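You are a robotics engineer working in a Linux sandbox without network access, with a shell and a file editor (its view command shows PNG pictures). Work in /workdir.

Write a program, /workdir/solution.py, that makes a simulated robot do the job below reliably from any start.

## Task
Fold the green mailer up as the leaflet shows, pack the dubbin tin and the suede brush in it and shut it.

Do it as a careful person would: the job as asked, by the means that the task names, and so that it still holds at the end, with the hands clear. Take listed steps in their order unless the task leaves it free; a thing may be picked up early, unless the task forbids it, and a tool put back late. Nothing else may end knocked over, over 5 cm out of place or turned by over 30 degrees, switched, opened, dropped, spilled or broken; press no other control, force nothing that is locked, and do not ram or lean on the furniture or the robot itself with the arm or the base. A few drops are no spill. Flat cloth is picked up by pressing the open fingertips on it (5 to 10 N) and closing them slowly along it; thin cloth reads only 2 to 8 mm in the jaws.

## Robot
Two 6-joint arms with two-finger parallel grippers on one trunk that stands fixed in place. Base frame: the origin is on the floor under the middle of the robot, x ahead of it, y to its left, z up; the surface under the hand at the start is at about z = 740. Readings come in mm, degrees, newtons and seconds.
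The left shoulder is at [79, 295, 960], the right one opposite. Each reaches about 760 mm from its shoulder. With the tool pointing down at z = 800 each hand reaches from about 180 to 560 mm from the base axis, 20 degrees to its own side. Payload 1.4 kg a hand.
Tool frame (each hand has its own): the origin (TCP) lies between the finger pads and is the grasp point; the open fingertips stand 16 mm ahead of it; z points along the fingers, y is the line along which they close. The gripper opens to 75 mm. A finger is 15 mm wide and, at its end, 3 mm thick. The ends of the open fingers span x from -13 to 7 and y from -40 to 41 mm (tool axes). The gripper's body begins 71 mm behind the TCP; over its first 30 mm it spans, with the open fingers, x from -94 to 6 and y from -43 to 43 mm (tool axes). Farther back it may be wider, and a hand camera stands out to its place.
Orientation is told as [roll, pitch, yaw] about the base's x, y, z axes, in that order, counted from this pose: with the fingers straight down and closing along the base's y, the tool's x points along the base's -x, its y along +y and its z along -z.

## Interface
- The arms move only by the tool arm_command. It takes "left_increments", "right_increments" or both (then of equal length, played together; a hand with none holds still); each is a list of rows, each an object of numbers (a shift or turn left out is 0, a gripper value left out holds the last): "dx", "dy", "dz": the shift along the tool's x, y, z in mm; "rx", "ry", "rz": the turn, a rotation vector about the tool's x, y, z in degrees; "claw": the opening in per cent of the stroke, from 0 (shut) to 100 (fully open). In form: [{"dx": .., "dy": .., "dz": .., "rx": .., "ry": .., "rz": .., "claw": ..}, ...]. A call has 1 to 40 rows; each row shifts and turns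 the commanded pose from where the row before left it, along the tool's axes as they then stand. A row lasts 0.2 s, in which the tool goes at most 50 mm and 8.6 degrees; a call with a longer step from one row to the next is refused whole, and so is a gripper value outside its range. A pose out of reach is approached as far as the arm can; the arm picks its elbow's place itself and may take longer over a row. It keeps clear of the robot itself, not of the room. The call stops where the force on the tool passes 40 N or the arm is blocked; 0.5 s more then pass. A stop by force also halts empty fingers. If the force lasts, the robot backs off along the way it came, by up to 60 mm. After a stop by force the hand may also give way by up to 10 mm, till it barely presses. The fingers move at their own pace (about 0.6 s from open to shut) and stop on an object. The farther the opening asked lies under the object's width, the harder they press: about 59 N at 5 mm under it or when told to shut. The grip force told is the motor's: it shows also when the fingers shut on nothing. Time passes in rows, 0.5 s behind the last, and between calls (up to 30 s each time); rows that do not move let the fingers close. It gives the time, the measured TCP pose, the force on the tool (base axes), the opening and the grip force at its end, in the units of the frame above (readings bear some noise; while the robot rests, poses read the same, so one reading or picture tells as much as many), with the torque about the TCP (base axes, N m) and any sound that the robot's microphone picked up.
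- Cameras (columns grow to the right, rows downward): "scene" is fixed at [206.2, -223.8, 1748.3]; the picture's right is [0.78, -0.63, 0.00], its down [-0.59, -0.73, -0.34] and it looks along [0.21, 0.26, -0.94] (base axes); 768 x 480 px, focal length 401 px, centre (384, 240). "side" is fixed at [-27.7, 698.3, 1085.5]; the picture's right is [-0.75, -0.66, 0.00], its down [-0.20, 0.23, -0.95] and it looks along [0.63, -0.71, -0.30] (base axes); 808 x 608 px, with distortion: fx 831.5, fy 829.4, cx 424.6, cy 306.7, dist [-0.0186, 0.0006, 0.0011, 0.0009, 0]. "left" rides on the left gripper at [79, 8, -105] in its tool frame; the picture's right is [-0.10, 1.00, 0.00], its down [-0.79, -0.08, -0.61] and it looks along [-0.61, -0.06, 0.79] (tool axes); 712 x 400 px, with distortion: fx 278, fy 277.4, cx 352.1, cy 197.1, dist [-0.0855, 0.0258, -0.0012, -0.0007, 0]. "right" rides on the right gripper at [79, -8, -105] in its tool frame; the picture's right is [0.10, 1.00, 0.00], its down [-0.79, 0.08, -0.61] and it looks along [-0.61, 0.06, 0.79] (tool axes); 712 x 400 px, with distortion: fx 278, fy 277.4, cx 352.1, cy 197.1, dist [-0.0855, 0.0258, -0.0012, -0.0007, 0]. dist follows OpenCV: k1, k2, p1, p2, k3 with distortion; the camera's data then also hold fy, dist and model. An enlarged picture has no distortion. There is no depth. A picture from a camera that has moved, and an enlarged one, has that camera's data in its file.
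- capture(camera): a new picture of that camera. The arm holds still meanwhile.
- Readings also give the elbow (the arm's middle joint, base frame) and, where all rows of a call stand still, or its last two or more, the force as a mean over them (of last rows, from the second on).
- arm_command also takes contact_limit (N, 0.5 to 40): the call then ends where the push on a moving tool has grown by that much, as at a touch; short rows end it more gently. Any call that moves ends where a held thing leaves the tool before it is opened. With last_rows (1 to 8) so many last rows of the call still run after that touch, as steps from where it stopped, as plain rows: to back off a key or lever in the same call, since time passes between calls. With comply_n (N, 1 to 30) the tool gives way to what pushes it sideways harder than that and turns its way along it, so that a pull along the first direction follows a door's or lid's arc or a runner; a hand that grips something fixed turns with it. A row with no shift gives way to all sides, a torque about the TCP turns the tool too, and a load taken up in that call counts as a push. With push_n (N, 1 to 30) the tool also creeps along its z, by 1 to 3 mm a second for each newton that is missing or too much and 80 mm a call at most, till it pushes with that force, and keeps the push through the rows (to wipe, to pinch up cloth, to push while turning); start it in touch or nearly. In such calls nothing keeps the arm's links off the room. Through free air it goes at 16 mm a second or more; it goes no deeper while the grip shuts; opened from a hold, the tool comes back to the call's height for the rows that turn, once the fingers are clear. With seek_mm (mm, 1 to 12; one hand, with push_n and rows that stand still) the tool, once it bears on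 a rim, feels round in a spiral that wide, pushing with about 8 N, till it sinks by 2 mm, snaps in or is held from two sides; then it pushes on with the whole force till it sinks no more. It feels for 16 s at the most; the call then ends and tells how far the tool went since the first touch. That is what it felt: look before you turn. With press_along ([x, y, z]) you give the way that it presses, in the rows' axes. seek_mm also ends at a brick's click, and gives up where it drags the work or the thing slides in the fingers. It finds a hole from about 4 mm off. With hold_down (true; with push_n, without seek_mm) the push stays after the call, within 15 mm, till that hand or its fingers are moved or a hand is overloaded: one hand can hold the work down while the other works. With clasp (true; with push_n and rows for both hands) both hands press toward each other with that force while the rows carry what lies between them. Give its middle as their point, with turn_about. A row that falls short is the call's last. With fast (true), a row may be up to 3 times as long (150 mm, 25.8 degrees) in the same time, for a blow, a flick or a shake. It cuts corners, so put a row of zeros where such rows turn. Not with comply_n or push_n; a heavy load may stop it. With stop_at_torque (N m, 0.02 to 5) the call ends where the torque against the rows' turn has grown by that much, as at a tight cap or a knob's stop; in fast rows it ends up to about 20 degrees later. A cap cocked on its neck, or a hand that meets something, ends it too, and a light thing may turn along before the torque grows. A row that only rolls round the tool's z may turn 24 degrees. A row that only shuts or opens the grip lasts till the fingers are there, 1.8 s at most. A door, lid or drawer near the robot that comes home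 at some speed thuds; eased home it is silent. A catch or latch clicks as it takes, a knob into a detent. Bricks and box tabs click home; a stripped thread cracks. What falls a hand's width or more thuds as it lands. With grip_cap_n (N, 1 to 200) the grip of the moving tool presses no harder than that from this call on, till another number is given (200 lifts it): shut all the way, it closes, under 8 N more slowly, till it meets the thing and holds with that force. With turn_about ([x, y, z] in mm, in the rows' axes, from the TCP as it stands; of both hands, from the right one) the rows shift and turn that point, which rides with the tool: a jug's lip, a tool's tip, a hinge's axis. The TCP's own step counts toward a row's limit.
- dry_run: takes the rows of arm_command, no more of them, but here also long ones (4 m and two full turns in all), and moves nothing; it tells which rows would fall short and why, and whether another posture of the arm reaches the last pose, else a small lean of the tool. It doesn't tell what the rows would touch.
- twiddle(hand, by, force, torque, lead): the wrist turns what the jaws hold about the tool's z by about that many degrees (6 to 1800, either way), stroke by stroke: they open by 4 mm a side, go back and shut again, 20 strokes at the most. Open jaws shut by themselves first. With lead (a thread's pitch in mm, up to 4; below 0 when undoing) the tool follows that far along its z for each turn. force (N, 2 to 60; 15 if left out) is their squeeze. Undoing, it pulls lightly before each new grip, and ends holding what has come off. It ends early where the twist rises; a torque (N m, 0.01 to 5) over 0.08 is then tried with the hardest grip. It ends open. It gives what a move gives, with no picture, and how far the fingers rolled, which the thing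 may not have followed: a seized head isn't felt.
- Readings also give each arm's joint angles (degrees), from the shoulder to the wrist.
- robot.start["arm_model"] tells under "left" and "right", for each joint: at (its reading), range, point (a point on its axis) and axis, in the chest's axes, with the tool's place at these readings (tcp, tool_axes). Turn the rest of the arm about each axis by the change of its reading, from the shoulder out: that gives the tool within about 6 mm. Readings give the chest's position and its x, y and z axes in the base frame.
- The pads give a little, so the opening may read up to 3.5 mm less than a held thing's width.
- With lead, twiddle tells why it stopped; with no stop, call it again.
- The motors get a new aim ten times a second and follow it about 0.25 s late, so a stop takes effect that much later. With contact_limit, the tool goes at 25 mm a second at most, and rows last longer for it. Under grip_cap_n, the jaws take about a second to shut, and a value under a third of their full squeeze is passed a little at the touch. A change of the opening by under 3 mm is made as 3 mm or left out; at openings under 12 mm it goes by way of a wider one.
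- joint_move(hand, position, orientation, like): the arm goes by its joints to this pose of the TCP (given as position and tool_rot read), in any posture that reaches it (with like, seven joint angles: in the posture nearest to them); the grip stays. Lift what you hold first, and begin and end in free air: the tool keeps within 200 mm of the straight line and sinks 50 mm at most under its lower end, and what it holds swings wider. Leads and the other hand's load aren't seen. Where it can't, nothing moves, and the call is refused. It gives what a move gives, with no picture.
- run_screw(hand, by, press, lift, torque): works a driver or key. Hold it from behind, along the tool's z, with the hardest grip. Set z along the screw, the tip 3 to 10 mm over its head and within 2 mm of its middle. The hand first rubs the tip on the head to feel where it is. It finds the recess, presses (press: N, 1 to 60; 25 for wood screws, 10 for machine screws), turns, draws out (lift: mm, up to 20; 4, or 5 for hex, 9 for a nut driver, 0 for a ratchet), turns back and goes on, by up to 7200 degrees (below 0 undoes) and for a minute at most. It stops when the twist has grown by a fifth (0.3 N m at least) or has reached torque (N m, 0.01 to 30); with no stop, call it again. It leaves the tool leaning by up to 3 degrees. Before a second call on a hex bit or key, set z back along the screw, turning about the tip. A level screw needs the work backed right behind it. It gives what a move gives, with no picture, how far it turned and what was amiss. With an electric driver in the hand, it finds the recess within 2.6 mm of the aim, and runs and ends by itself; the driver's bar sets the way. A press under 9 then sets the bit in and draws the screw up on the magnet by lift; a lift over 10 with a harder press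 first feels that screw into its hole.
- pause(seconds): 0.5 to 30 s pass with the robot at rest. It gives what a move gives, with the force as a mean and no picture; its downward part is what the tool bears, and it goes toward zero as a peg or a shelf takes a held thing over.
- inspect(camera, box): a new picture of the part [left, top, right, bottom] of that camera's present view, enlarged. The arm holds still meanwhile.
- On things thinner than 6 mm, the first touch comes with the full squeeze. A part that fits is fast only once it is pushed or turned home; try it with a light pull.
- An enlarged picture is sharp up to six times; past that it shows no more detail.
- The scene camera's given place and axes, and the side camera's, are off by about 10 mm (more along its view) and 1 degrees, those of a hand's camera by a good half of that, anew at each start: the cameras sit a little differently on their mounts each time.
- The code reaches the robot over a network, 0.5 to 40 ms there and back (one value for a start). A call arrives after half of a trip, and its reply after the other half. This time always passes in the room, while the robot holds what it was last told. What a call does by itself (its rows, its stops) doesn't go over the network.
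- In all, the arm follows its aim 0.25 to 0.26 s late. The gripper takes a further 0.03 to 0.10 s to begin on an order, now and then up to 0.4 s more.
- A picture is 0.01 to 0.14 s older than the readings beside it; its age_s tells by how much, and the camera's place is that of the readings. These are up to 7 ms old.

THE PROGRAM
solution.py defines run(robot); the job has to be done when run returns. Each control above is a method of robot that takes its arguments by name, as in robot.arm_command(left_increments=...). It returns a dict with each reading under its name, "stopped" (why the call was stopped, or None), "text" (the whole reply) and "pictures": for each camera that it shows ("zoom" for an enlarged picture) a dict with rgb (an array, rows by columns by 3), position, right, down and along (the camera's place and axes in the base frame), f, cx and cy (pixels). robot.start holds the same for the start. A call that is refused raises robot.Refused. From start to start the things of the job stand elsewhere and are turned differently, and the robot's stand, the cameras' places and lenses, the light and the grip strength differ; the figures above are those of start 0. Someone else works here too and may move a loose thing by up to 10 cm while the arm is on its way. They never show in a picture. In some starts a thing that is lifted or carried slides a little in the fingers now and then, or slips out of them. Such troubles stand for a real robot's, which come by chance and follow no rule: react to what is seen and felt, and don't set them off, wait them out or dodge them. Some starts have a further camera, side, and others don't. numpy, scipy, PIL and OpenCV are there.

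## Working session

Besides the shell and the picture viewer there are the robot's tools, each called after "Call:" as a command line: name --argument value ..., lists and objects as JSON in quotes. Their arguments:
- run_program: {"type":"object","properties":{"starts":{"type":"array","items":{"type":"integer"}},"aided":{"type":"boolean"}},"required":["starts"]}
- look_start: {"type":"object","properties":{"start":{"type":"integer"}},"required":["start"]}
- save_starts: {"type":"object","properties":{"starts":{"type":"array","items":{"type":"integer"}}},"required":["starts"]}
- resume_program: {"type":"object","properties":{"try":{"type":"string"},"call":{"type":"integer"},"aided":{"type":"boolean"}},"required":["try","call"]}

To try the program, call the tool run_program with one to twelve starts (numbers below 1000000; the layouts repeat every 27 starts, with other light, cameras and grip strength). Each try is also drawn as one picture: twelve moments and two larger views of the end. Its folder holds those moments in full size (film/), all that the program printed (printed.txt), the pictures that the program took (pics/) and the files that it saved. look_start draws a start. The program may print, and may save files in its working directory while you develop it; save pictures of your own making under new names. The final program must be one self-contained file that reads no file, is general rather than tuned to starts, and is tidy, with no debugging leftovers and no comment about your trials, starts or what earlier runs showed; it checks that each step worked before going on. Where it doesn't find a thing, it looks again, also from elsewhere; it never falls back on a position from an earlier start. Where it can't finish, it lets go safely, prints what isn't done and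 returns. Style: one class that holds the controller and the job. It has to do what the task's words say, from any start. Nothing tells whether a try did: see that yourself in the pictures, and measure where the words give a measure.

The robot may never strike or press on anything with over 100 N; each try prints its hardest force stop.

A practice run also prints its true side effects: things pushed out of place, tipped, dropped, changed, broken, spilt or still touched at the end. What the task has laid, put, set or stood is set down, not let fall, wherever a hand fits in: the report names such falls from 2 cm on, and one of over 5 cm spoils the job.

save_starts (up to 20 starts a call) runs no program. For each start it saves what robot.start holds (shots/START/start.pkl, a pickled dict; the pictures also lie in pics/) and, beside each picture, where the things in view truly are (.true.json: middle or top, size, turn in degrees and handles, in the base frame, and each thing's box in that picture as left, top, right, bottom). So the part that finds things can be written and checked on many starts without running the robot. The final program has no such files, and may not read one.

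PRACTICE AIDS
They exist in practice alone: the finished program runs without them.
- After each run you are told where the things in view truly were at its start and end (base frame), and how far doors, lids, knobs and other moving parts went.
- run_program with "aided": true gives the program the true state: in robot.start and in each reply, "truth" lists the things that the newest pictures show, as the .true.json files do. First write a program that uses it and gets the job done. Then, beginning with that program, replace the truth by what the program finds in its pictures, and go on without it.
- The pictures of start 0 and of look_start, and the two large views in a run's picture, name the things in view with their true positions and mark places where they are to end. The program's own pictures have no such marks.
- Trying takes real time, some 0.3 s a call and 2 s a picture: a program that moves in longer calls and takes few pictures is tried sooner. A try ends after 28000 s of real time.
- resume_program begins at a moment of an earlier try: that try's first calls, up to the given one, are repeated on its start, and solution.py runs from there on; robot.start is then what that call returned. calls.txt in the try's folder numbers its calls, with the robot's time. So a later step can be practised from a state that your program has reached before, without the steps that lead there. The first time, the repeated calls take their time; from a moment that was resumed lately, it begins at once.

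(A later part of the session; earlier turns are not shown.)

```bash
cd /workdir && cat src/b_arms.py
```

```text
    def __init__(self, robot):
        self.robot, self.reply = robot, robot.start
        self.arms, self.chest = robot.start["arm_model"], np.array(robot.start["chest position"], float)
        self.command = {side: self.reading(side) for side in HANDS}
        self.point = dict.fromkeys(HANDS, np.zeros(3))
        self.mount = dict.fromkeys(HANDS, np.zeros(3))
        self.busy, self.holding, self.clicks = set(), {}, Counter()
        self.goal, self.brush_seated, self.gap = "find the mailer, the tin and the brush", False, np.inf
        self.state, self.spread = np.r_[450.0, 0 * FIRST_DOUBT[1:]], np.diag(FIRST_DOUBT ** 2)
        self.bent, self.last_bent, self.unsure, self.locked = set(), set(), set(), set()
        self.random = np.random.default_rng(0)
        self.cells = np.stack(np.meshgrid(*(np.arange(a, b, CELL) for a, b in zip(*ROOM)), indexing="ij"), -1)
        self.bare = np.zeros(self.cells.shape[:2], bool)
        self.wood, self.things, self.missed, self.tries = {}, {}, np.zeros(2), Counter()
        for side in HANDS:
            self.doubt_hand(side, (320, -220 * side, BENCH + 20), DOWN, 2.5, 2.5)
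        self.use_frame((0, 0, 0))
        self.build_model()

    # ------------------------------------------------------------ the arms

    def reading(self, side):
        hand = HANDS[side]
        rotation = Rotation.from_euler("xyz", self.reply[f"{hand}_tool_rot"], degrees=True).as_matrix() @ DOWN
        return np.array(self.reply[f"{hand}_position"], float), rotation

    def opening(self, side):
        return self.reply[f"{HANDS[side]}_opening"]

    def shoulder(self, side):
        return self.chest + np.multiply(self.arms[HANDS[side]]["point"][0], (1, 1, 0))

    def posture(self, side, tips, rotations):
        """The span from shoulder to wrist, and the slopes of forearm and wrist, for these poses of the fingertips."""
        fingers = rotations[..., 2]
        knuckle = tips - rotations @ KNUCKLE - self.shoulder(side)
        radius = np.linalg.norm(knuckle[..., :2], axis=-1)
        pitch = np.arctan2(fingers[..., 2], (fingers[..., :2] * knuckle[..., :2]).sum(-1) / radius)
        out, up = radius - SHOULDER - WRIST * np.cos(pitch), knuckle[..., 2] - WRIST * np.sin(pitch)
        span = np.hypot(out, up)
        droop = np.arccos(np.clip((span ** 2 + FOREARM ** 2 - UPPER_ARM ** 2) / (2 * span * FOREARM), -1, 1))
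        return span, np.degrees(np.arctan2(up, out) - droop), np.degrees(pitch)

    def joints(self, side, tip, rotation):
        """The axis of each joint and a point on it, for this pose of the fingertips."""
        _, forearm, pitch = self.posture(side, tip, rotation)
        shoulder, knuckle = self.shoulder(side), tip - rotation @ KNUCKLE
        out = unit((knuckle - shoulder) * (1, 1, 0))
        across, plane = np.cross(UP, out), np.array([out, UP, 0 * UP])
        wrist = knuckle - WRIST * heading(pitch) @ plane
        elbow = wrist - FOREARM * heading(forearm) @ plane
        return (np.array([UP, across, across, across, heading(pitch + 90) @ plane, rotation[:, 2]]),
                np.array([shoulder, shoulder + SHOULDER * out, elbow, wrist, knuckle, knuckle]))

    def turn_joints(self, side, tip, rotation, angles):
        """The pose of the fingertips once the joints are turned by these angles."""
        axes, pivots = self.joints(side, tip, rotation)
        for swing, pivot in zip(turn(axes * angles[:, None])[::-1], pivots[::-1]):
            tip, rotation = pivot + swing @ (tip - pivot), swing @ rotation
        return tip, rotation

    def overreach(self, side, tips, rotations):
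        """How far these poses lie beyond the elbow's or the wrist's range."""
        span, forearm, pitch = self.posture(side, tips, rotations)
        bend = forearm - pitch
        return np.max([span - REACH[1], REACH[0] - span, 2 * (bend - WRIST_RANGE[1]), 2 * (WRIST_RANGE[0] - bend)], 0)

    def within_reach(self, side, point, rotation):
        """The hand's turn, leaned to or from the shoulder as far as it takes to reach the point."""
        home = self.basis.T @ (self.shoulder(side) - self.origin) - point
        axis = unit(np.cross(UP, home))
        for angle in sorted(range(-30, 41), key=abs):
            position, facing = self.to_robot(side, point, turn(axis * angle) @ rotation)
            if self.overreach(side, position + facing @ TIP, facing) < 0:
                return turn(axis * angle) @ rotation
        return rotation

    def use_frame(self, pose, mirror=1):
        """Give all places in this frame from now on.  Steps are written for the right hand and mirrored."""
        self.origin, self.mirror = np.array([pose[0], pose[1], BENCH]), mirror
        self.basis = spin(pose[2]) * (mirror, 1, 1)

    def to_frame(self, side, position, rotation):
        """The working point and the turn of a hand in the frame, from a pose as the robot tells it."""
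        tip, rotation = self.turn_joints(side, position + rotation @ TIP, rotation, self.state[JOINTS[side]])
        turned = self.basis.T @ rotation * (1, self.mirror, 1)
        return self.basis.T @ (tip - self.origin) + turned @ self.point[side], turned

    def to_robot(self, side, point, turned):
        tip = self.origin + self.basis @ (point - turned @ self.point[side])
        rotation = self.basis @ turned * (1, self.mirror, 1)
        tip, rotation = self.turn_joints(side, tip, rotation, -self.state[JOINTS[side]])
        return tip - rotation @ TIP, rotation

    def tip(self, side):
        return self.to_frame(side, *self.reading(side))[0]

    def aim(self, side):
        return self.to_frame(side, *self.command[side])[0]

    def attitude(self, side):
        return self.to_frame(side, *self.command[side])[1]

    def use_finger(self, side, rotation, opening, toward):
        """Work with the end of the finger that lies in this direction."""
        self.point[side] = np.array([0, np.sign(rotation[:, 1] @ toward) * opening / 2, 0])

    def poses(self, side, points, rotations):
        """One or more points, each with its turn: its own, one for all, or the present one."""
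        points = np.reshape(points, (-1, 3)).astype(float)
        return points, np.broadcast_to(self.attitude(side) if rotations is None else rotations, (len(points), 3, 3))

    def rows(self, side, points, rotations, step):
        rows = []
        for point, rotation in zip(points, rotations):
            start, turned = self.to_frame(side, *self.command[side])
            swing = rotvec(turned.T @ self.within_reach(side, point, rotation))
            count = int(max(np.linalg.norm(point - start) / step, np.linalg.norm(swing) / 7)) + 1
            for share in np.arange(1, count + 1) / count:
                here, facing = self.command[side]
                there, next_facing = self.command[side] = self.to_robot(
                    side, start + (point - start) * share, turned @ turn(swing * share))
                change = np.r_[facing.T @ (there - here), rotvec(facing.T @ next_facing)]
                rows.append(dict(zip(("dx", "dy", "dz", "rx", "ry", "rz"), change.tolist())))
        return rows

    def send(self, side, rows, **options):
        """Play the rows.  Tells whether a touch, or card leaving the open fingers, ended them early."""
        self.busy.add(side)
        for first in range(0, len(rows), 40):
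            self.reply = self.robot.arm_command(**{f"{HANDS[side]}_increments": rows[first:first + 40]}, **options)
            self.clicks[side] += str(self.reply.get("heard")).count("click")
            if self.reply["stopped"]:
                self.command = {each: self.reading(each) for each in HANDS}
                if "contact_limit" in options or ("held" in self.reply["stopped"] and side not in self.holding):
                    return True
                raise RuntimeError(f"the {HANDS[side]} hand was stopped")
            if any(key.startswith(f"{HANDS[side]} hand out of reach") for key in self.reply):
                shortfall = np.linalg.norm(self.aim(side) - self.tip(side))
                self.command[side] = self.reading(side)
                if shortfall > 20:
                    raise RuntimeError(f"the {HANDS[side]} hand fell short")
        return False

    def move(self, side, points, rotations=None, opening=None, step=30, rest=0, **options):
        """Take the working point through these points.  Tells whether a touch ended the move."""
        points, rotations = self.poses(side, points, rotations)
        claw = {} if opening is None else {"claw": opening / 0.75}
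        for _ in range(3):
            path = np.vstack([self.aim(side), points])
            rows = self.rows(side, points, rotations, step) + [{"dx": 0.0}] * rest
            stopped = self.send(side, [{**row, **claw} for row in rows], **options)
            if not stopped or "contact_limit" in options:
                return stopped
            gaps = np.linalg.norm(path - self.tip(side), axis=1)
            leg = np.argmin(gaps[:-1] + gaps[1:] - np.linalg.norm(np.diff(path, axis=0), axis=1))
            points, rotations = points[leg:], rotations[leg:]
        raise RuntimeError(f"the {HANDS[side]} hand was stopped")

    def shift(self, side, offset, **options):
        return self.move(side, self.aim(side) + offset, **options)

    def fly(self, side, points, rotations=None, opening=None):
        """Move through free air, and see to it that the hand arrives."""
        self.move(side, points, rotations, opening, step=38, rest=2)
        goal, rotation = self.to_frame(side, *self.command[side])
        for attempt in range(3):
            point, turned = self.to_frame(side, *self.reading(side))
            if np.linalg.norm(point - goal) < 4 and np.linalg.norm(rotvec(turned.T @ rotation)) < 1.8:
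                return
            if attempt:
                self.command[side] = self.reading(side)
            self.move(side, goal, rotation, rest=3)

    def steer(self, side, points, rotations=None, beside=None, tolerance=3, tries=2, give=22):
        """Follow the points under load, making up for the arm's give and for the other hand's."""
        points, rotations = self.poses(side, points, rotations)
        lead, anchor = self.aim(side) - self.tip(side), beside and self.tip(beside)

        def carried(point):
            return point + (self.tip(beside) - anchor) * (1, 1, 0) if beside else point

        for point, rotation in zip(points, rotations):
            for _ in range(tries):
                self.move(side, carried(point) + lead, rotation, step=10)
                miss = carried(point) - self.tip(side)
                lead, stiff = lead + 0.7 * miss, rotation[:, 2]
                sideways = lead - stiff * (lead @ stiff)
                lead = sideways * min(1, give / np.linalg.norm(sideways)) + stiff * np.clip(lead @ stiff, -5, 5)
                if np.linalg.norm(miss) < tolerance:
                    break

    def jaws(self, side, opening):
        self.holding.pop(side, None)
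        self.send(side, [{"claw": opening / 0.75}])

    def grip(self, side, force, thinnest=0, thickest=75):
        """Shut the fingers with this force, and check what they hold."""
        self.holding[side] = min(75, thickest + 12)
        self.send(side, [{"claw": 0.0}] * 7, grip_cap_n=force)
        if self.opening(side) > thickest:
            self.wait(1)
        self.check_grip(side, thinnest, thickest)

    def check_grip(self, side, thinnest, thickest):
        if not thinnest <= self.opening(side) + 0.5 <= thickest + 1:
            raise RuntimeError(f"the {HANDS[side]} hand does not hold what it should")

    def wait(self, seconds):
        self.reply = self.robot.pause(seconds=seconds)

    def bear_down(self, side, force, **options):
        """Command the pose that makes the soft arm press down with this force and stay as it stands."""
        position, facing = self.reading(side)
        point, turned = self.to_frame(side, position, facing)
        axes, pivots = self.joints(side, position + facing @ TIP, facing)
        levers = np.cross(axes, position + facing @ TIP - pivots)
        gives = -force * levers[:, 2] / JOINT_STIFFNESS
        lead, bend = gives @ levers - 0.05 * force * UP, np.degrees(gives) @ axes
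        self.move(side, point + lead @ self.basis * (1, 1, 0.8), turn(bend @ self.basis * self.mirror) @ turned,
                  step=4, **options)

    def downward(self, side):
        return (-self.command[side][1][2]).tolist()

    def touch(self, side, x, y, level=0, start=12):
        """Lower the working point onto the surface at about this height, and tell where it was met."""
        self.fly(side, [(x, y, level + start + 18), (x, y, level + start)])
        for limit in (4, 6, 9):
            stopped = self.move(side, (x, y, level - 14), step=3, contact_limit=limit)
            if not stopped or self.tip(side)[2] < level + 6:
                break
        self.command[side] = self.reading(side)
        if not level - 9 < self.tip(side)[2] < level + 12:
            raise RuntimeError("the fingertip does not meet the surface where it should")
        return self.tip(side)[2]

    def pin(self, side, x, y, force):
        """Hold the card down at this spot until the hand is lifted."""
        self.touch(side, x, y, CARD)
        self.hold_down(side, force)

    def hold_down(self, side, force):
        self.bear_down(side, force, rest=2, push_n=force, hold_down=True, press_along=self.downward(side))

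    def lift(self, side, offset):
        """Take the hand off what it presses on; pressing has moved its command by an untold amount."""
        point, rotation = self.to_frame(side, *self.reading(side))
        self.move(side, [point + UP * 12, point + UP * 12 + offset], rotation, step=20, rest=2)
        self.command[side] = self.reading(side)

    def retire(self, side):
        """Set down or let go of what the hand holds, draw it back, and take it out of the scene camera's view."""
        self.point[side] = np.zeros(3)
        self.use_frame((0, 0, 0))
        if side in self.holding:
            self.wait(1)
            with suppress(RuntimeError):
                if self.opening(side) > WIDTHS["brush"][0]:
                    self.move(side, self.tip(side) * (1, 1, 0), step=4, contact_limit=5)
            self.jaws(side, self.holding[side])
        back = -self.attitude(side)[:, 2]
        near = np.linalg.norm(self.tip(side)[:2] - self.state[:2]) < 170
        rise = (205 if near else 130) - self.tip(side)[2]
        if rise > 10:
            way = unit(back + UP)
            with suppress(RuntimeError):
                self.move(side, [self.aim(side) + back * 30, self.aim(side) + back * 15 + way * max(rise, 30) / way[2]])
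            self.command[side] = self.reading(side)
        home = np.array([310.0, -400.0 * side, 215.0])
        with suppress(RuntimeError):
            self.move(side, home, lean(0, 0, 180), step=38)
        self.place_arm(side, home)

    def place_arm(self, side, point):
        """Go by the joints to an upright pose, which also makes the command known exactly."""
        position, like = point + UP * (BENCH + TIP[2]), self.arms[HANDS[side]]["at"]
        self.reply = self.robot.joint_move(hand=HANDS[side], position=position.tolist(), orientation=[0, 0, 0],
                                           like=[*like[:4], 70, 90, 0])
        self.command[side] = self.reading(side) if self.reply["stopped"] else (position, DOWN)
        self.busy.discard(side)
```

```bash
cd /workdir && cat lg.sh; sh lg.sh 092_start33 10 12 | grep -v 'retire\|clear_hands' | sed 's/in=.*//' | cut -c1-170; echo; sh lg.sh 092_start38 5 | head -3
```

```text
# lg.sh run[_startN] [from-step to-step]  : summary, or the detail of steps
if [ -z "$2" ]; then for R in $(ls -d runs/$1*); do echo $R; grep -v '^  ' $R/log.txt | grep -v '^ fit.*q0.[7-9][0-9/]* dM([-0-9 .]*)  *\(THOROUGH [a-zA-Z,]*\)\? *[0-9.]*s$' | cut -c1-200; done
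else R=$(ls -d runs/$1* | head -1); awk -v a="$2" -v b="${3:-$2}" '/^#/{k=substr($1,2)+0; s=1} (s&&k>=a&&k<=b)||(!s&&a<0)' $R/log.txt | grep -v ' retire .*|[ ]*$' | sed 's/ *$//; s/ |$//' | cut -c1-200; fi
#10 t389.2 [F=87 B=30 lid=25 tk=-4 lfe=-12 rfe=-12 M=399,-22,1] -> raise the back wall
  [396] r fly (0 -20 82) e(0 2 -2) F(1 0 1) o0
  fit25 right q0.99/103 dM(-0 -1 0.1) [ 0.   0.6 -1.   1.1 -1.8 -0.3]   0.1s
  [399] r pin.touch.fly (0 -18 18) e(0 0 -3) F(1 -1 1) o0
  [401] r pin.touch (0 -18 3) e(0 0 0) F(0 -2 3) o0 |  stopped in row 8 (right hand): the force
  [403] r pin.hold_down. (2 -19 1) e(2 -11 -10) F(-2 -3 18) o0 | F=85
  [407] l fly (-2 181 45) e(2 -1 0) F(0 0 1) o0 H18
  [409] l sweep_wall (2 93 18) e(-2 0 -3) F(0 1 1) o0 H18 | B=33 lid=26
  [410] l sweep_wall.ste (-1 87 18) e(-1 1 0) F(0 1 -2) o0 H17 | B=37 lid=28
  [411] l sweep_wall.ste (-1 84 24) e(-1 -1 3) F(0 0 -4) o0 H18 | B=42 lid=26
  [412] l sweep_wall.ste (-1 79 29) e(0 -4 6) F(0 1 -4) o0 H17 | B=51
  [412] l sweep_wall.ste (0 78 31) e(0 -5 7) F(-1 1 -5) o0 H18 | B=54
  [413] l sweep_wall.ste (0 70 35) e(0 -7 9) F(0 5 -3) o0 H17 | B=66
  [414] l sweep_wall.ste (0 61 39) e(0 -10 10) F(-1 4 -3) o0 H17 | B=80
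  [415] l sweep_wall.ste (0 47 42) e(0 -8 4) F(2 4 1) o0 H17 | B=100
  [416] l sweep_wall.ste (0 45 41) e(0 -7 2) F(0 3 4) o0 H17 | B=102
  [417] l sweep_wall.ste (2 38 37) e(-2 -7 1) F(2 7 3) o0 H15 | B=114 lid=10 tk=-5
  [418] l sweep_wall.ste (3 32 33) e(-4 -10 0) F(2 8 5) o0 H16 | B=124 lid=-6
  [419] l sweep_wall.ste (3 26 29) e(-6 -12 -1) F(3 9 7) o0 H16 | B=134 lid=-23 rbe=0
  [420] l sweep_wall (3 26 28) e(-3 -4 1) F(-2 6 10) o0 H19 | B=136 lid=-26 lbe=-3 rbe=-3
  [422] r lift (0 -44 64) e(1 0 7) F(0 0 -2) o0 H3 | B=79 lid=-1 lbe=-1 rbe=-1 M=404,-83,3
  [425] r  (-1 -182 118) e(1 2 2) F(0 1 -1) o0 H2 | M=404,-84,3
  [427] l set_wall (6 8 -1) e(-5 14 30) F(2 10 19) o0 H2 | B=77 M=404,-88,0
  wait 8
  [437] l set_wall (-2 112 36) e(3 20 42) F(-2 -2 -1) o0 H1 | B=72
  [438] l  (-1 203 69) e(1 -3 1) F(3 -1 0) o0 H2
 fit26 scene q0.96/225 dM(-1 -1 0.0)    3.0s
#11 t445.9 [F=85 B=72 tk=-5 lfe=-12 rfe=-12 M=404,-88,0] -> slide the blank back between the hands
  [454] r fly (402 -69 73) e(0 0 -3) F(0 1 2) o0
  fit27 right q0.90/69 dM(-0 -3 -0.3) [ 0.1  0.4 -0.5  0.6 -1.8 -0.2]   0.1s
  [456] r touch.fly (401 -69 18) e(2 0 -3) F(0 0 2) o0
  [458] r touch (401 -69 5) e(0 0 0) F(-3 -1 1) o0 |  stopped in row 7 (right hand): the force
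  [460] r  (401 -69 3) e(0 0 2) F(-2 0 9) o0
  [463] r slide (429 31 5) e(-5 9 0) F(-2 -6 8) o0 | B=63 M=428,-20,2
  [464] r slide (427 39 5) e(-8 10 0) F(-1 -6 10) o0 | B=62 M=428,-15,2
  [466] r slide.lift (429 39 77) e(-2 0 10) F(2 1 -1) o0
 fit28 scene q0.71/251 dM(-1 -1 0.0)  OFF B:68/62  0.5s
 fit29 scene q0.97/249 dM(-1 -1 0.0)  OFF B:65/62 lid:-4/-1 THOROUGH rw,lid,tk,lw 1.0s
#12 t471.8 [F=85 B=62 tk=-5 lfe=-12 rfe=-12 M=428,-15,2] -> raise the back wall
  [478] r fly (2 -18 83) e(-2 0 -3) F(0 0 1) o0
  fit30 right q0.65/97 dM(-1 -1 0.2) [ 0.2  0.7 -0.8  0.8 -1.9 -0.1]   0.4s
  [481] r pin.touch.fly (2 -19 18) e(-2 1 -3) F(1 -1 1) o0
  [483] r pin.touch (1 -18 2) e(0 0 0) F(-3 1 3) o0 |  stopped in row 8 (right hand): the force
  [485] r pin.hold_down. (3 -18 -1) e(2 -12 -11) F(0 -3 19) o0 | F=82
  [489] l fly (-1 184 44) e(1 -4 1) F(2 0 1) o0 H18
  [490] l fly (-2 183 44) e(2 -3 1) F(2 0 1) o0 H18
  [491] l fly (1 180 44) e(-1 0 1) F(0 0 0) o0 H18
  [494] l sweep_wall (2 90 20) e(-2 4 -5) F(0 0 2) o0 H17
  [495] l sweep_wall.ste (-2 86 18) e(0 5 -3) F(0 0 -1) o0 H18
  [495] l sweep_wall.ste (-1 82 27) e(0 5 -3) F(-2 -1 -2) o0 H18
  [496] l sweep_wall.ste (1 77 32) e(-1 3 -2) F(0 1 -2) o0 H18 | B=64
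  [497] l sweep_wall.ste (1 68 36) e(-2 3 0) F(-1 1 -1) o0 H18 | B=72
  [498] l sweep_wall.ste (1 59 39) e(-2 1 0) F(0 2 -2) o0 H17 | B=86
  [499] l sweep_wall.ste (-1 48 41) e(-1 1 -4) F(3 3 0) o0 H18 | B=101
  [500] l sweep_wall.ste (-1 37 38) e(0 3 -6) F(3 2 2) o0 H17 | B=117
  [501] l sweep_wall.ste (-1 30 34) e(0 3 -7) F(3 4 5) o0 H17 | B=127 lid=-10
  [502] l sweep_wall.ste (0 25 30) e(0 2 -10) F(2 8 10) o0 H18 | B=135 lid=-23 lbe=-2 rbe=-2
  [504] l sweep_wall (0 24 29) e(0 1 -3) F(2 8 10) o0 H16 | B=136 lid=-25 lbe=-4 rbe=-4
  [506] r lift (0 -42 60) e(3 -1 9) F(-1 -1 -2) o0 H8 | B=131 lid=-19 lbe=-1 rbe=-1 M=430,-26,9
  [508] r  (-1 -183 119) e(1 3 1) F(-1 0 -1) o0 H4 | B=134 lid=-2 tk=-6
  [510] l set_wall (2 12 14) e(-2 13 12) F(-1 1 2) o0 H2 | B=79 lid=0 lbe=0 rbe=0 M=440,-91,9
  wait 8 | B=78
  [520] l set_wall (-1 124 57) e(1 11 19) F(-3 -2 0) o0 H2
  [521] l  (-1 204 66) e(1 -4 4) F(2 0 0) o0 H1
 fit31 scene q0.78/263 dM(-1 -1 -0.1)  OFF lid:-3/0  2.5s
 fit32 scene q0.83/264 dM(-1 -1 -0.1)  OFF lid:-3/0 THOROUGH B,rw,lid,lbe 4.7s
  find tin scene c1.60 [614. 183.   0.] true [614.0, 185.0, 750.0] 137.0 0
  find brush scene c1.52 [ 306. -302.  157.] true [308.0, -303.0, 752.0] 156.0 0

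#5 t151.1 [M=430,47,180] -> lift the tuck flap
  [155] l fly (-1 -74 72) e(1 2 -2) F(0 0 1) o0
  fit16 left q0.79/122 dM(-4 2 -0.0) [ 0.2  1.4 -1.2  1.9  1.4 -1. ]   0.3s
```

```bash
cd /workdir && grep '^#' runs/092_start38/log.txt | grep 'back wall' ; cat src/a_head.py
```

```text
#8 t322.5 [F=87 B=33 lid=24 tk=-4 lfe=-13 rfe=-13 M=431,51,180] -> raise the back wall
"""Fold the green mailer, pack the dubbin tin and the suede brush in it and shut it.

Lengths are in mm and angles in degrees.  The mailer's own frame has its origin on the
bench under the middle of the base panel, y toward the lid and z up.  A side is +1 for
the right and -1 for the left, both of the mailer and of the robot.
"""
from collections import Counter
from contextlib import suppress
from itertools import product

import cv2
import numpy as np
from scipy.spatial.transform import Rotation

BENCH = 740.0
CARD = 3.0
HANDS = {1: "right", -1: "left"}
UP = np.array([0.0, 0.0, 1.0])
TIP = np.array([0.0, 0.0, 16.0])
DOWN = np.diag([-1.0, 1.0, -1.0])


def unit(v):
    return np.asarray(v, float) / np.linalg.norm(v)


def turn(vector):
    return Rotation.from_rotvec(vector, degrees=True).as_matrix()


def spin(angle):
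    return turn(UP * angle)


def rotvec(matrix):
    return Rotation.from_matrix(matrix).as_rotvec(degrees=True)


def wrap(angle, period=360):
    return (angle + period / 2) % period - period / 2


def heading(angle):
    return np.array([np.cos(np.radians(angle)), np.sin(np.radians(angle)), 0.0])


def lean(toward, tilt, camera):
    """A hand whose wrist leans by tilt toward one heading, its camera at another."""
    return turn(heading(toward + 90) * tilt) @ spin(camera - 180) @ DOWN


def wall_hand(outward, back=27):
    """A hand astride a side wall, leaning back toward the robot and out from the box."""
    return turn([0, outward, 0]) @ lean(-90, back, -90)


def bench_hand(point, camera):
    """A hand at this point of the bench, leaning toward its camera the more the farther out it is."""
    return lean(camera, np.clip((point[0] - 280) / 7, 0, 36), camera)


def tuck_hand(tilt, camera=180, skew=20):
    """A hand astride the tuck flap, leaning toward the box's front and toward its own camera."""
    return lean(-90, tilt, camera) @ turn([0, -skew, 0])


def upright(angle):
    """The direction that rises by this angle from the mailer's y."""
    return np.array([0.0, np.cos(np.radians(angle)), np.sin(np.radians(angle))])


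def tuck_edge(front, back, lid, tuck, width=42.4):
    """A point on the tuck flap while the front wall lies on the bench and the rest is lifted."""
    links = zip((107, 49.1, 103.5, width), np.cumsum([front, back, lid, tuck]))
    return (0, -53.5, CARD / 2) + sum(length * upright(angle) for length, angle in links)


def on_tuck(ajar, tuck=0, along=0, off=0):
    """A point along the tuck flap and off its outer face, while the lid stands ajar by this angle."""
    way = 180 - ajar + tuck
    return (0, 53.5, 50.6) + 103.5 * upright(180 - ajar) + along * upright(way) + off * upright(way - 90)


def oblong(x0, x1, y0, y1):
    return [(x0, y0), (x1, y0), (x1, y1), (x0, y1)]


def die_line():
    """The blank's panels: parent, a point of the crease, the crease's axis, outline."""
    ear = np.array([(84.8, 56.5), (129.6, 56.5), (133.4, 60.5), (133.4, 83.4), (108.7, 97.7), (84.8, 99)])
    wing = [(76.8, 105.3), (89, 108.5), (106, 127), (116.6, 148.3), (116.6, 185.1), (76.8, 199.5)]
    tuck = np.array([(72.3, 206.1), (72.3, 228), (70.7, 235), (66.2, 242), (59, 247), (51, 248.5)])
    panels = {
        "base": (None, (0, 0), (0, 0), oblong(-88.2, 88.2, -53.5, 53.5)),
        "front": ("base", (0, -53.5), (-1, 0), oblong(-84.8, 84.8, -101, -53.5)),
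        "back": ("base", (0, 53.5), (1, 0), oblong(-84.8, 84.8, 53.5, 102.6)),
        "lid": ("back", (0, 102.6), (1, 0), oblong(-76.8, 76.8, 102.6, 206.1)),
        "tuck": ("lid", (0, 206.1), (1, 0), np.vstack([tuck, tuck[::-1] * (-1, 1)])),
    }
    for side, word in HANDS.items():
        for name, parent, x, outline in (
                ("front ear", "front", 84.8, ear[::-1] * (1, -1)),
                ("back ear", "back", 84.8, ear),
                ("outer", "base", 88.2, oblong(88.2, 137.3, -53.5, 53.5)),
                ("top", f"{word} outer", 137.3, oblong(137.3, 144, -50.2, 50.2)),
                ("inner", f"{word} top", 144, [(144, -49.7), (189.8, -47), (189.8, 47), (144, 49.7)]),
                ("wing", "lid", 76.8, wing)):
            panels[f"{word} {name}"] = (parent, (side * x, 0), (0, -side), np.array(outline)[::side] * (side, 1))
    return {name: (*rest, np.array(outline, float)) for name, (*rest, outline) in panels.items()}


def crease(name, side):
    """The full name of a crease, which has a side unless there is only one of its kind."""
    return name if name in PANELS else f"{HANDS[side]} {name}"


PANELS = die_line()
OUTLINE = np.vstack([np.c_[outline, outline[:, 0] * 0] for *_, outline in PANELS.values()])

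# The estimated state: the mailer's x, y and yaw, the angle of each crease, the errors of the
# arms' joint readings, and the errors (a turn and a shift) of the scene's (0) and the hands' cameras.
POSE = slice(0, 3)
CREASES = {name: 3 + index for index, name in enumerate(list(PANELS)[1:])}
JOINTS = {1: slice(19, 25), -1: slice(25, 31)}
CAMERAS = {0: slice(31, 37), 1: slice(37, 43), -1: slice(43, 49)}
FIRST_DOUBT = np.r_[999, 999, 360, [0.3] * 16, [0] * 12, [0.8] * 3, [9] * 3, [0.5, 0.5, 0.5, 1.2, 1.2, 3] * 2]

# Outline seen from above, and the heights between which the thing shows its colour.
THINGS = {
    "tin": (np.array([27 * heading(angle)[:2] for angle in range(0, 360, 15)]), (0, 20)),
    "brush": (np.array(oblong(-47.5, 47.5, -17, 17)), (10, 24)),
}
TIPPED_BRUSH = (np.array(oblong(-47.5, 47.5, -7, 7)), (0, 34))
STOWAGE = {"tin": (-27, 24), "brush": (32, 14)}
WIDTHS = {"tin": (49, 57), "brush": (20, 37)}
CELL = 4.0
ROOM = (np.array([100.0, -600.0]), np.array([900.0, 600.0]))
GOOD_FIT, SIGHTED, CONFIRMED = 0.6, 0.9, 0.6
LONG_ARMED = ("front", "back", "lid")
CHAINS = (("back", "lid"), ("lid", "tuck"), ("right outer", "right inner"), ("left outer", "left inner"))

# A finger's cross-sections (z from the tip, span in x, thickness), the palm, and the peaks of the open fingers.
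FINGER = ((2, (-9, 7), 3), (-24, (-31, 8), 7), (-50, (-56, 8), 17), (-72, (-60, 8), 22))
PALM = list(product((-94, 8), (-62, 62), (-72, -110)))
FINGERTIPS = np.array([(5.0, -40.0, 0.0), (5.0, 40.0, 0.0)])
# The arm's links from the shoulder out, and from the last joints' crossing to the fingertips (tool axes).
SHOULDER, UPPER_ARM, FOREARM, WRIST, KNUCKLE = 20.0, 264.0, 252.0, 74.0, np.array([45.0, 0.0, 181.0])
REACH, WRIST_RANGE = (142.0, 504.0), (-69.0, 97.0)
JOINT_STIFFNESS = np.array([250e3, 300e3, 300e3, 18e3, 25e3, 8e3])

# The angles between which each kind of crease can come to rest.
SPANS = {"front": (-3, 108), "back": (-3, 108), "lid": (-60, 96), "tuck": (-18, 126), "ear": (-96, 120),
         "outer": (-6, 108), "top": (-6, 96), "inner": (-50, 114), "wing": (-18, 126)}

# For sliding the flat blank: its centre of friction and the friction's mean radius, and
# spots on its right half where a fingertip can turn it, each with the way to push.
BLANK_CENTRE, BLANK_GYRATION, BLANK_RADIUS = np.array([0.0, 52.0, 0.0]), 125.0, 215.0
PUSHES = (((168, -48.3, 0), (0, 1, 0)), ((168, 48.3, 0), (0, -1, 0)), ((72.3, 220, 0), (-1, 0, 0)))
GRIP_TILT = 41
TRIES = 7


class MailerPacker:
    """The controller of the two arms, and the job."""
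```

```bash
cd /workdir && sh lg.sh 092_start38 8 | grep -v 'retire\|clear_hands' | sed 's/in=.*//' | cut -c1-170; for s in 10 13 39 43 44 45 49 52 53; do echo == $s; grep -h 'sweep_wall (\|  lift (\| r lift (\| l lift (\|set_wall' runs/092_start$s/log.txt | grep -B2 -A1 'set_wall' | grep 'B=1\|B=[678]' | cut -c1-170; done
```

```text
#8 t322.5 [F=87 B=33 lid=24 tk=-4 lfe=-13 rfe=-13 M=431,51,180] -> raise the back wall
  [330] l fly (1 -19 82) e(-1 1 -2) F(0 0 1) o0
  fit25 left q0.79/125 dM(-3 2 0.8) [ 0.7  1.4 -1.6  2.4  1.2 -1. ]   0.3s
  [333] l pin.touch.fly (0 -19 17) e(0 1 -2) F(2 0 2) o0
  [335] l pin.touch (1 -19 1) e(0 0 0) F(-4 -1 4) o0 | F=86 stopped in row 8 (left hand): the force
  [337] l pin.hold_down. (2 -19 -2) e(3 -11 -10) F(-3 -5 18) o0 | F=84
  [341] r fly (-1 182 44) e(1 -2 1) F(2 0 1) o0 H17
  [343] r sweep_wall (3 94 17) e(-3 -1 -3) F(1 1 2) o0 H16
  [344] r sweep_wall.ste (-2 86 17) e(-1 0 1) F(0 1 -2) o0 H17 | B=38 lid=25 M=430,51,180
  [345] r sweep_wall.ste (-1 83 25) e(-1 -1 3) F(0 1 -2) o0 H17 | B=42 lid=26
  [346] r sweep_wall.ste (-1 78 30) e(-1 -3 6) F(0 2 -3) o0 H17 | B=51 lid=24
  [347] r sweep_wall.ste (0 71 35) e(-1 -6 8) F(0 4 -3) o0 H17 | B=62
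  [348] r sweep_wall.ste (0 69 36) e(-1 -8 9) F(-1 4 -2) o0 H17 | B=64
  [348] r sweep_wall.ste (0 59 40) e(-1 -9 9) F(0 4 -2) o0 H17 | B=80
  [349] r sweep_wall.ste (0 49 40) e(-1 -10 6) F(4 5 0) o0 H17 | B=94
  [350] r sweep_wall.ste (0 36 40) e(-1 -7 2) F(3 6 3) o0 H16 | B=110 lid=16 tk=-5
  [351] r sweep_wall.ste (0 36 40) e(-1 -6 -2) F(0 5 5) o0 H17 | B=111 lid=15
  [352] r sweep_wall.ste (3 38 35) e(-4 -7 0) F(-1 3 3) o0 H17 | B=112 lid=14
  [352] r sweep_wall.ste (1 31 32) e(-4 -8 -1) F(2 8 5) o0 H16 | B=121 lid=-1
  [353] r sweep_wall.ste (1 25 28) e(-5 -9 -1) F(3 9 6) o0 H15 | B=132 lid=-18 lbe=0
  [355] r sweep_wall (2 24 25) e(-2 -2 2) F(1 7 10) o0 H15 | B=135 lid=-24 lbe=-2 rbe=-2
  [357] l lift (0 -44 61) e(1 0 7) F(0 0 -2) o0 H8 | B=133 lid=-20 tk=-6 lbe=-1 rbe=-1 M=430,57,180
  [359] l  (-2 -181 120) e(2 1 0) F(1 1 -1) o0 H5 | B=135 lid=-2 M=430,58,180
  [361] r set_wall (2 13 21) e(-3 9 7) F(0 6 12) o0 H2 | B=142 lbe=-11 rbe=-11 M=430,60,179
  wait 8 | B=146 lbe=-23 rbe=-23
  [371] r set_wall (-2 123 56) e(1 9 21) F(-3 -1 -1) o0 H1 | B=86 lid=-1 lbe=-8 rbe=-8
  [372] r  (-2 204 69) e(2 -4 1) F(2 0 1) o0 H1
 fit26 scene q0.91/223 dM(-2 4 1.4)    2.9s
== 10
  [377] l sweep_wall (-2 26 26) e(2 -3 1) F(2 7 10) o0 H16 | B=134 lid=-24  
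  [380] r lift (1 -47 64) e(2 -1 4) F(0 1 -2) o0 H2 | B=77 lid=-1 lbe=-1 rbe=-1 M=412,-75,-5  
  [384] l set_wall (2 9 -3) e(-2 13 30) F(2 10 18) o0 H2 | B=76 M=412,-81,-5  
  [394] l set_wall (-8 115 35) e(7 17 42) F(-2 0 -1) o0 H1 | B=70  
  [462] r lift (1 -44 59) e(1 -1 7) F(-3 1 0) o0 H9 | B=136 lid=-23 tk=-5 lbe=-3 rbe=-3 M=428,-11,-5  
  [467] l set_wall (0 18 22) e(0 7 5) F(0 6 13) o0 H1 | B=144 lbe=-16 rbe=-16 M=428,-14,-5  
  [477] l set_wall (-2 129 56) e(3 6 21) F(-1 -1 -1) o0 H2 | B=87 lid=-1 lbe=-12 rbe=-12  
== 13
  [292] l sweep_wall (2 20 29) e(-2 -1 0) F(-1 6 10) o0 H18 | B=134 lid=-23  
  [294] r lift (-2 -50 62) e(3 0 6) F(-2 2 -1) o0 H2 | B=78 lid=-1 M=401,-57,-5  
  [299] l set_wall (2 6 -1) e(-2 14 30) F(2 10 16) o0 H1 | B=76 M=401,-65,-6  
  [309] l set_wall (-10 111 36) e(10 19 43) F(-2 -1 -1) o0 H1 | B=69  
  [351] l sweep_wall (2 24 29) e(-1 0 -1) F(1 8 9) o0 H18 | B=136 lid=-23 lbe=-2 rbe=-2  
  [353] r lift (-2 -45 61) e(3 -1 7) F(-1 0 -1) o0 H10 | B=134 lid=-21 tk=-2 lbe=-1 rbe=-1 M=400,-71,-4  
  [357] l set_wall (3 11 23) e(-2 14 4) F(1 7 14) o0 H1 | B=142 lid=-1 lbe=-11 rbe=-11 M=400,-77,-4  
  [367] l set_wall (-2 124 59) e(4 11 19) F(-3 -1 0) o0 H1 | B=86 lbe=-8 rbe=-8  
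== 39
  [345] l sweep_wall (-1 26 27) e(0 -3 0) F(1 6 10) o0 H17 | B=136 lid=-22 lbe=-2 rbe=-2  
  [347] r lift (0 -44 58) e(2 0 8) F(-3 0 -2) o0 H9 | B=135 lid=-21 tk=-4 lbe=-1 rbe=-1 M=418,-13,1  
  [351] l set_wall (0 13 22) e(-1 9 5) F(-1 6 13) o0 H1 | B=143 lid=-1 lbe=-13 rbe=-13 M=418,-17,1  
  [361] l set_wall (-5 125 57) e(4 8 20) F(-3 0 -1) o0 H1 | B=86 lbe=-9 rbe=-9  
== 43
  [374] r sweep_wall (1 23 28) e(-1 -2 0) F(-1 4 10) o0 H18 | B=136 lid=-25 lbe=-3 rbe=-3  
  [376] l lift (0 -45 61) e(2 1 8) F(-2 0 -1) o0 H8 | B=135 lid=-21 tk=-6 lbe=-2 rbe=-2 M=418,17,180  
  [380] r set_wall (2 12 22) e(-2 9 5) F(1 5 12) o0 H2 | B=144 lbe=-14 rbe=-14 M=418,22,180  
  [390] r set_wall (-3 123 58) e(4 8 20) F(-2 -1 0) o0 H1 | B=87 lid=-1 lbe=-11 rbe=-11  
== 44
  [352] l sweep_wall (3 23 27) e(-1 1 0) F(2 8 10) o0 H17 | B=135 lid=-22 lbe=-1 rbe=-1  
  [354] r lift (0 -44 58) e(2 -1 8) F(-2 2 -3) o0 H8 | B=131 lid=-18 M=425,9,5  
  [358] l set_wall (4 5 22) e(-2 18 5) F(2 6 13) o0 H2 | B=142 lbe=-10 lo=-1 rbe=-10 M=426,3,7  
  [368] l set_wall (-3 117 55) e(5 17 22) F(-2 0 -1) o0 H2 | B=86 lid=-1 lbe=-8 rbe=-8  
== 45
  [367] r sweep_wall (3 26 27) e(-2 -3 1) F(0 8 11) o0 H17 | B=135 lid=-24 lbe=-1 lw=-1 rbe=-1  
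  [369] l lift (0 -44 65) e(2 0 4) F(-3 2 -1) o0 H1 | B=78 lid=-1 M=347,63,-174  
  [373] r set_wall (4 9 -3) e(-3 13 31) F(1 11 22) o0 H1 | B=77 M=347,70,-174  
  [383] r set_wall (-4 113 38) e(5 20 40) F(-1 -1 -2) o0 H2 | B=70  
  [461] r sweep_wall (0 24 28) e(-1 0 0) F(2 6 13) o0 H18 | B=135 lid=-24  
  [464] l lift (-3 -46 63) e(4 1 6) F(-2 0 -2) o0 H9 | B=136 lid=-20 lbe=-2 rbe=-2 M=349,-3,-174  
  [468] r set_wall (1 15 21) e(-1 9 7) F(2 3 9) o0 H2 | B=139 lid=-1 lbe=-5 rbe=-5 M=347,9,-174  
  [478] r set_wall (-4 127 61) e(4 6 17) F(-1 -1 -1) o0 H1 | B=81 lbe=0 rbe=0 M=347,10,-174  
== 49
  [372] l sweep_wall (0 26 26) e(0 -3 1) F(1 6 10) o0 H16 | B=136 lid=-22 lbe=-2 rbe=-2  
  [375] r lift (0 -45 62) e(2 0 7) F(-4 1 -1) o0 H9 | B=130 lid=-17 lbe=-1 rbe=-1 M=441,-23,5  
  [379] l set_wall (3 12 6) e(-3 10 21) F(3 2 1) o0 H1 | B=80 lid=0 lbe=0 rbe=0 M=447,-81,6  
  [389] l set_wall (-4 121 51) e(4 12 27) F(-3 0 -1) o0 H1 | B=76  
  [450] l sweep_wall (0 24 28) e(0 0 -1) F(2 6 11) o0 H19 | B=136 lid=-22 lbe=-3 rbe=-3  
  [452] r lift (0 -43 58) e(3 -2 8) F(-2 1 -2) o0 H10 | B=137 tk=-6 M=436,-10,1  
  [456] l set_wall (1 14 20) e(0 10 7) F(1 6 13) o0 H3 | B=143 lid=-1 lbe=-14 rbe=-14 M=437,-18,4  
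  [466] l set_wall (-4 124 57) e(5 10 20) F(-3 -1 -1) o0 H2 | B=87 lid=0 lbe=-10 rbe=-10  
== 52
  [318] l sweep_wall (0 25 30) e(0 -4 0) F(1 6 8) o0 H19 | B=136 lid=-24 lbe=-4 rbe=-4  
  [320] r lift (0 -44 63) e(2 1 7) F(-2 0 -2) o0 H9 | B=135 lid=-21 tk=-5 lbe=-2 rbe=-2 M=422,-15,-9  
  [324] l set_wall (1 12 23) e(-1 9 6) F(1 5 15) o0 H3 | B=143 lid=-1 lbe=-13 rbe=-13 M=422,-23,-6  
  [334] l set_wall (-4 122 59) e(4 9 20) F(-1 0 -1) o0 H1 | B=87 lbe=-10 rbe=-10  
== 53
  [302] l sweep_wall (0 29 24) e(0 -7 2) F(-3 6 11) o0 H19 | B=135 lid=-22 lbe=-2 rbe=-2  
  [304] r lift (0 -45 61) e(2 0 7) F(-2 1 -1) o0 H2 | B=84 lid=0 lbe=-1 rbe=-1 M=451,-44,3  
  [308] l set_wall (3 9 -2) e(-4 13 28) F(3 9 17) o0 H2 | B=82 M=450,-52,-1  
  [318] l set_wall (-4 113 35) e(4 19 41) F(-2 -1 -1) o0 H1 | B=75  
  [359] r lift (0 -44 61) e(2 1 7) F(-1 -1 -2) o0 H10 | B=136 lid=-21 tk=-4 M=450,-55,-1  
  [364] l set_wall (5 10 -2) e(-4 14 29) F(3 9 14) o0 H1 | B=85 lid=0 lbe=0 rbe=0 M=451,-107,0  
  [374] l set_wall (1 117 36) e(0 18 42) F(-4 -1 -1) o0 H1 | B=80  
```

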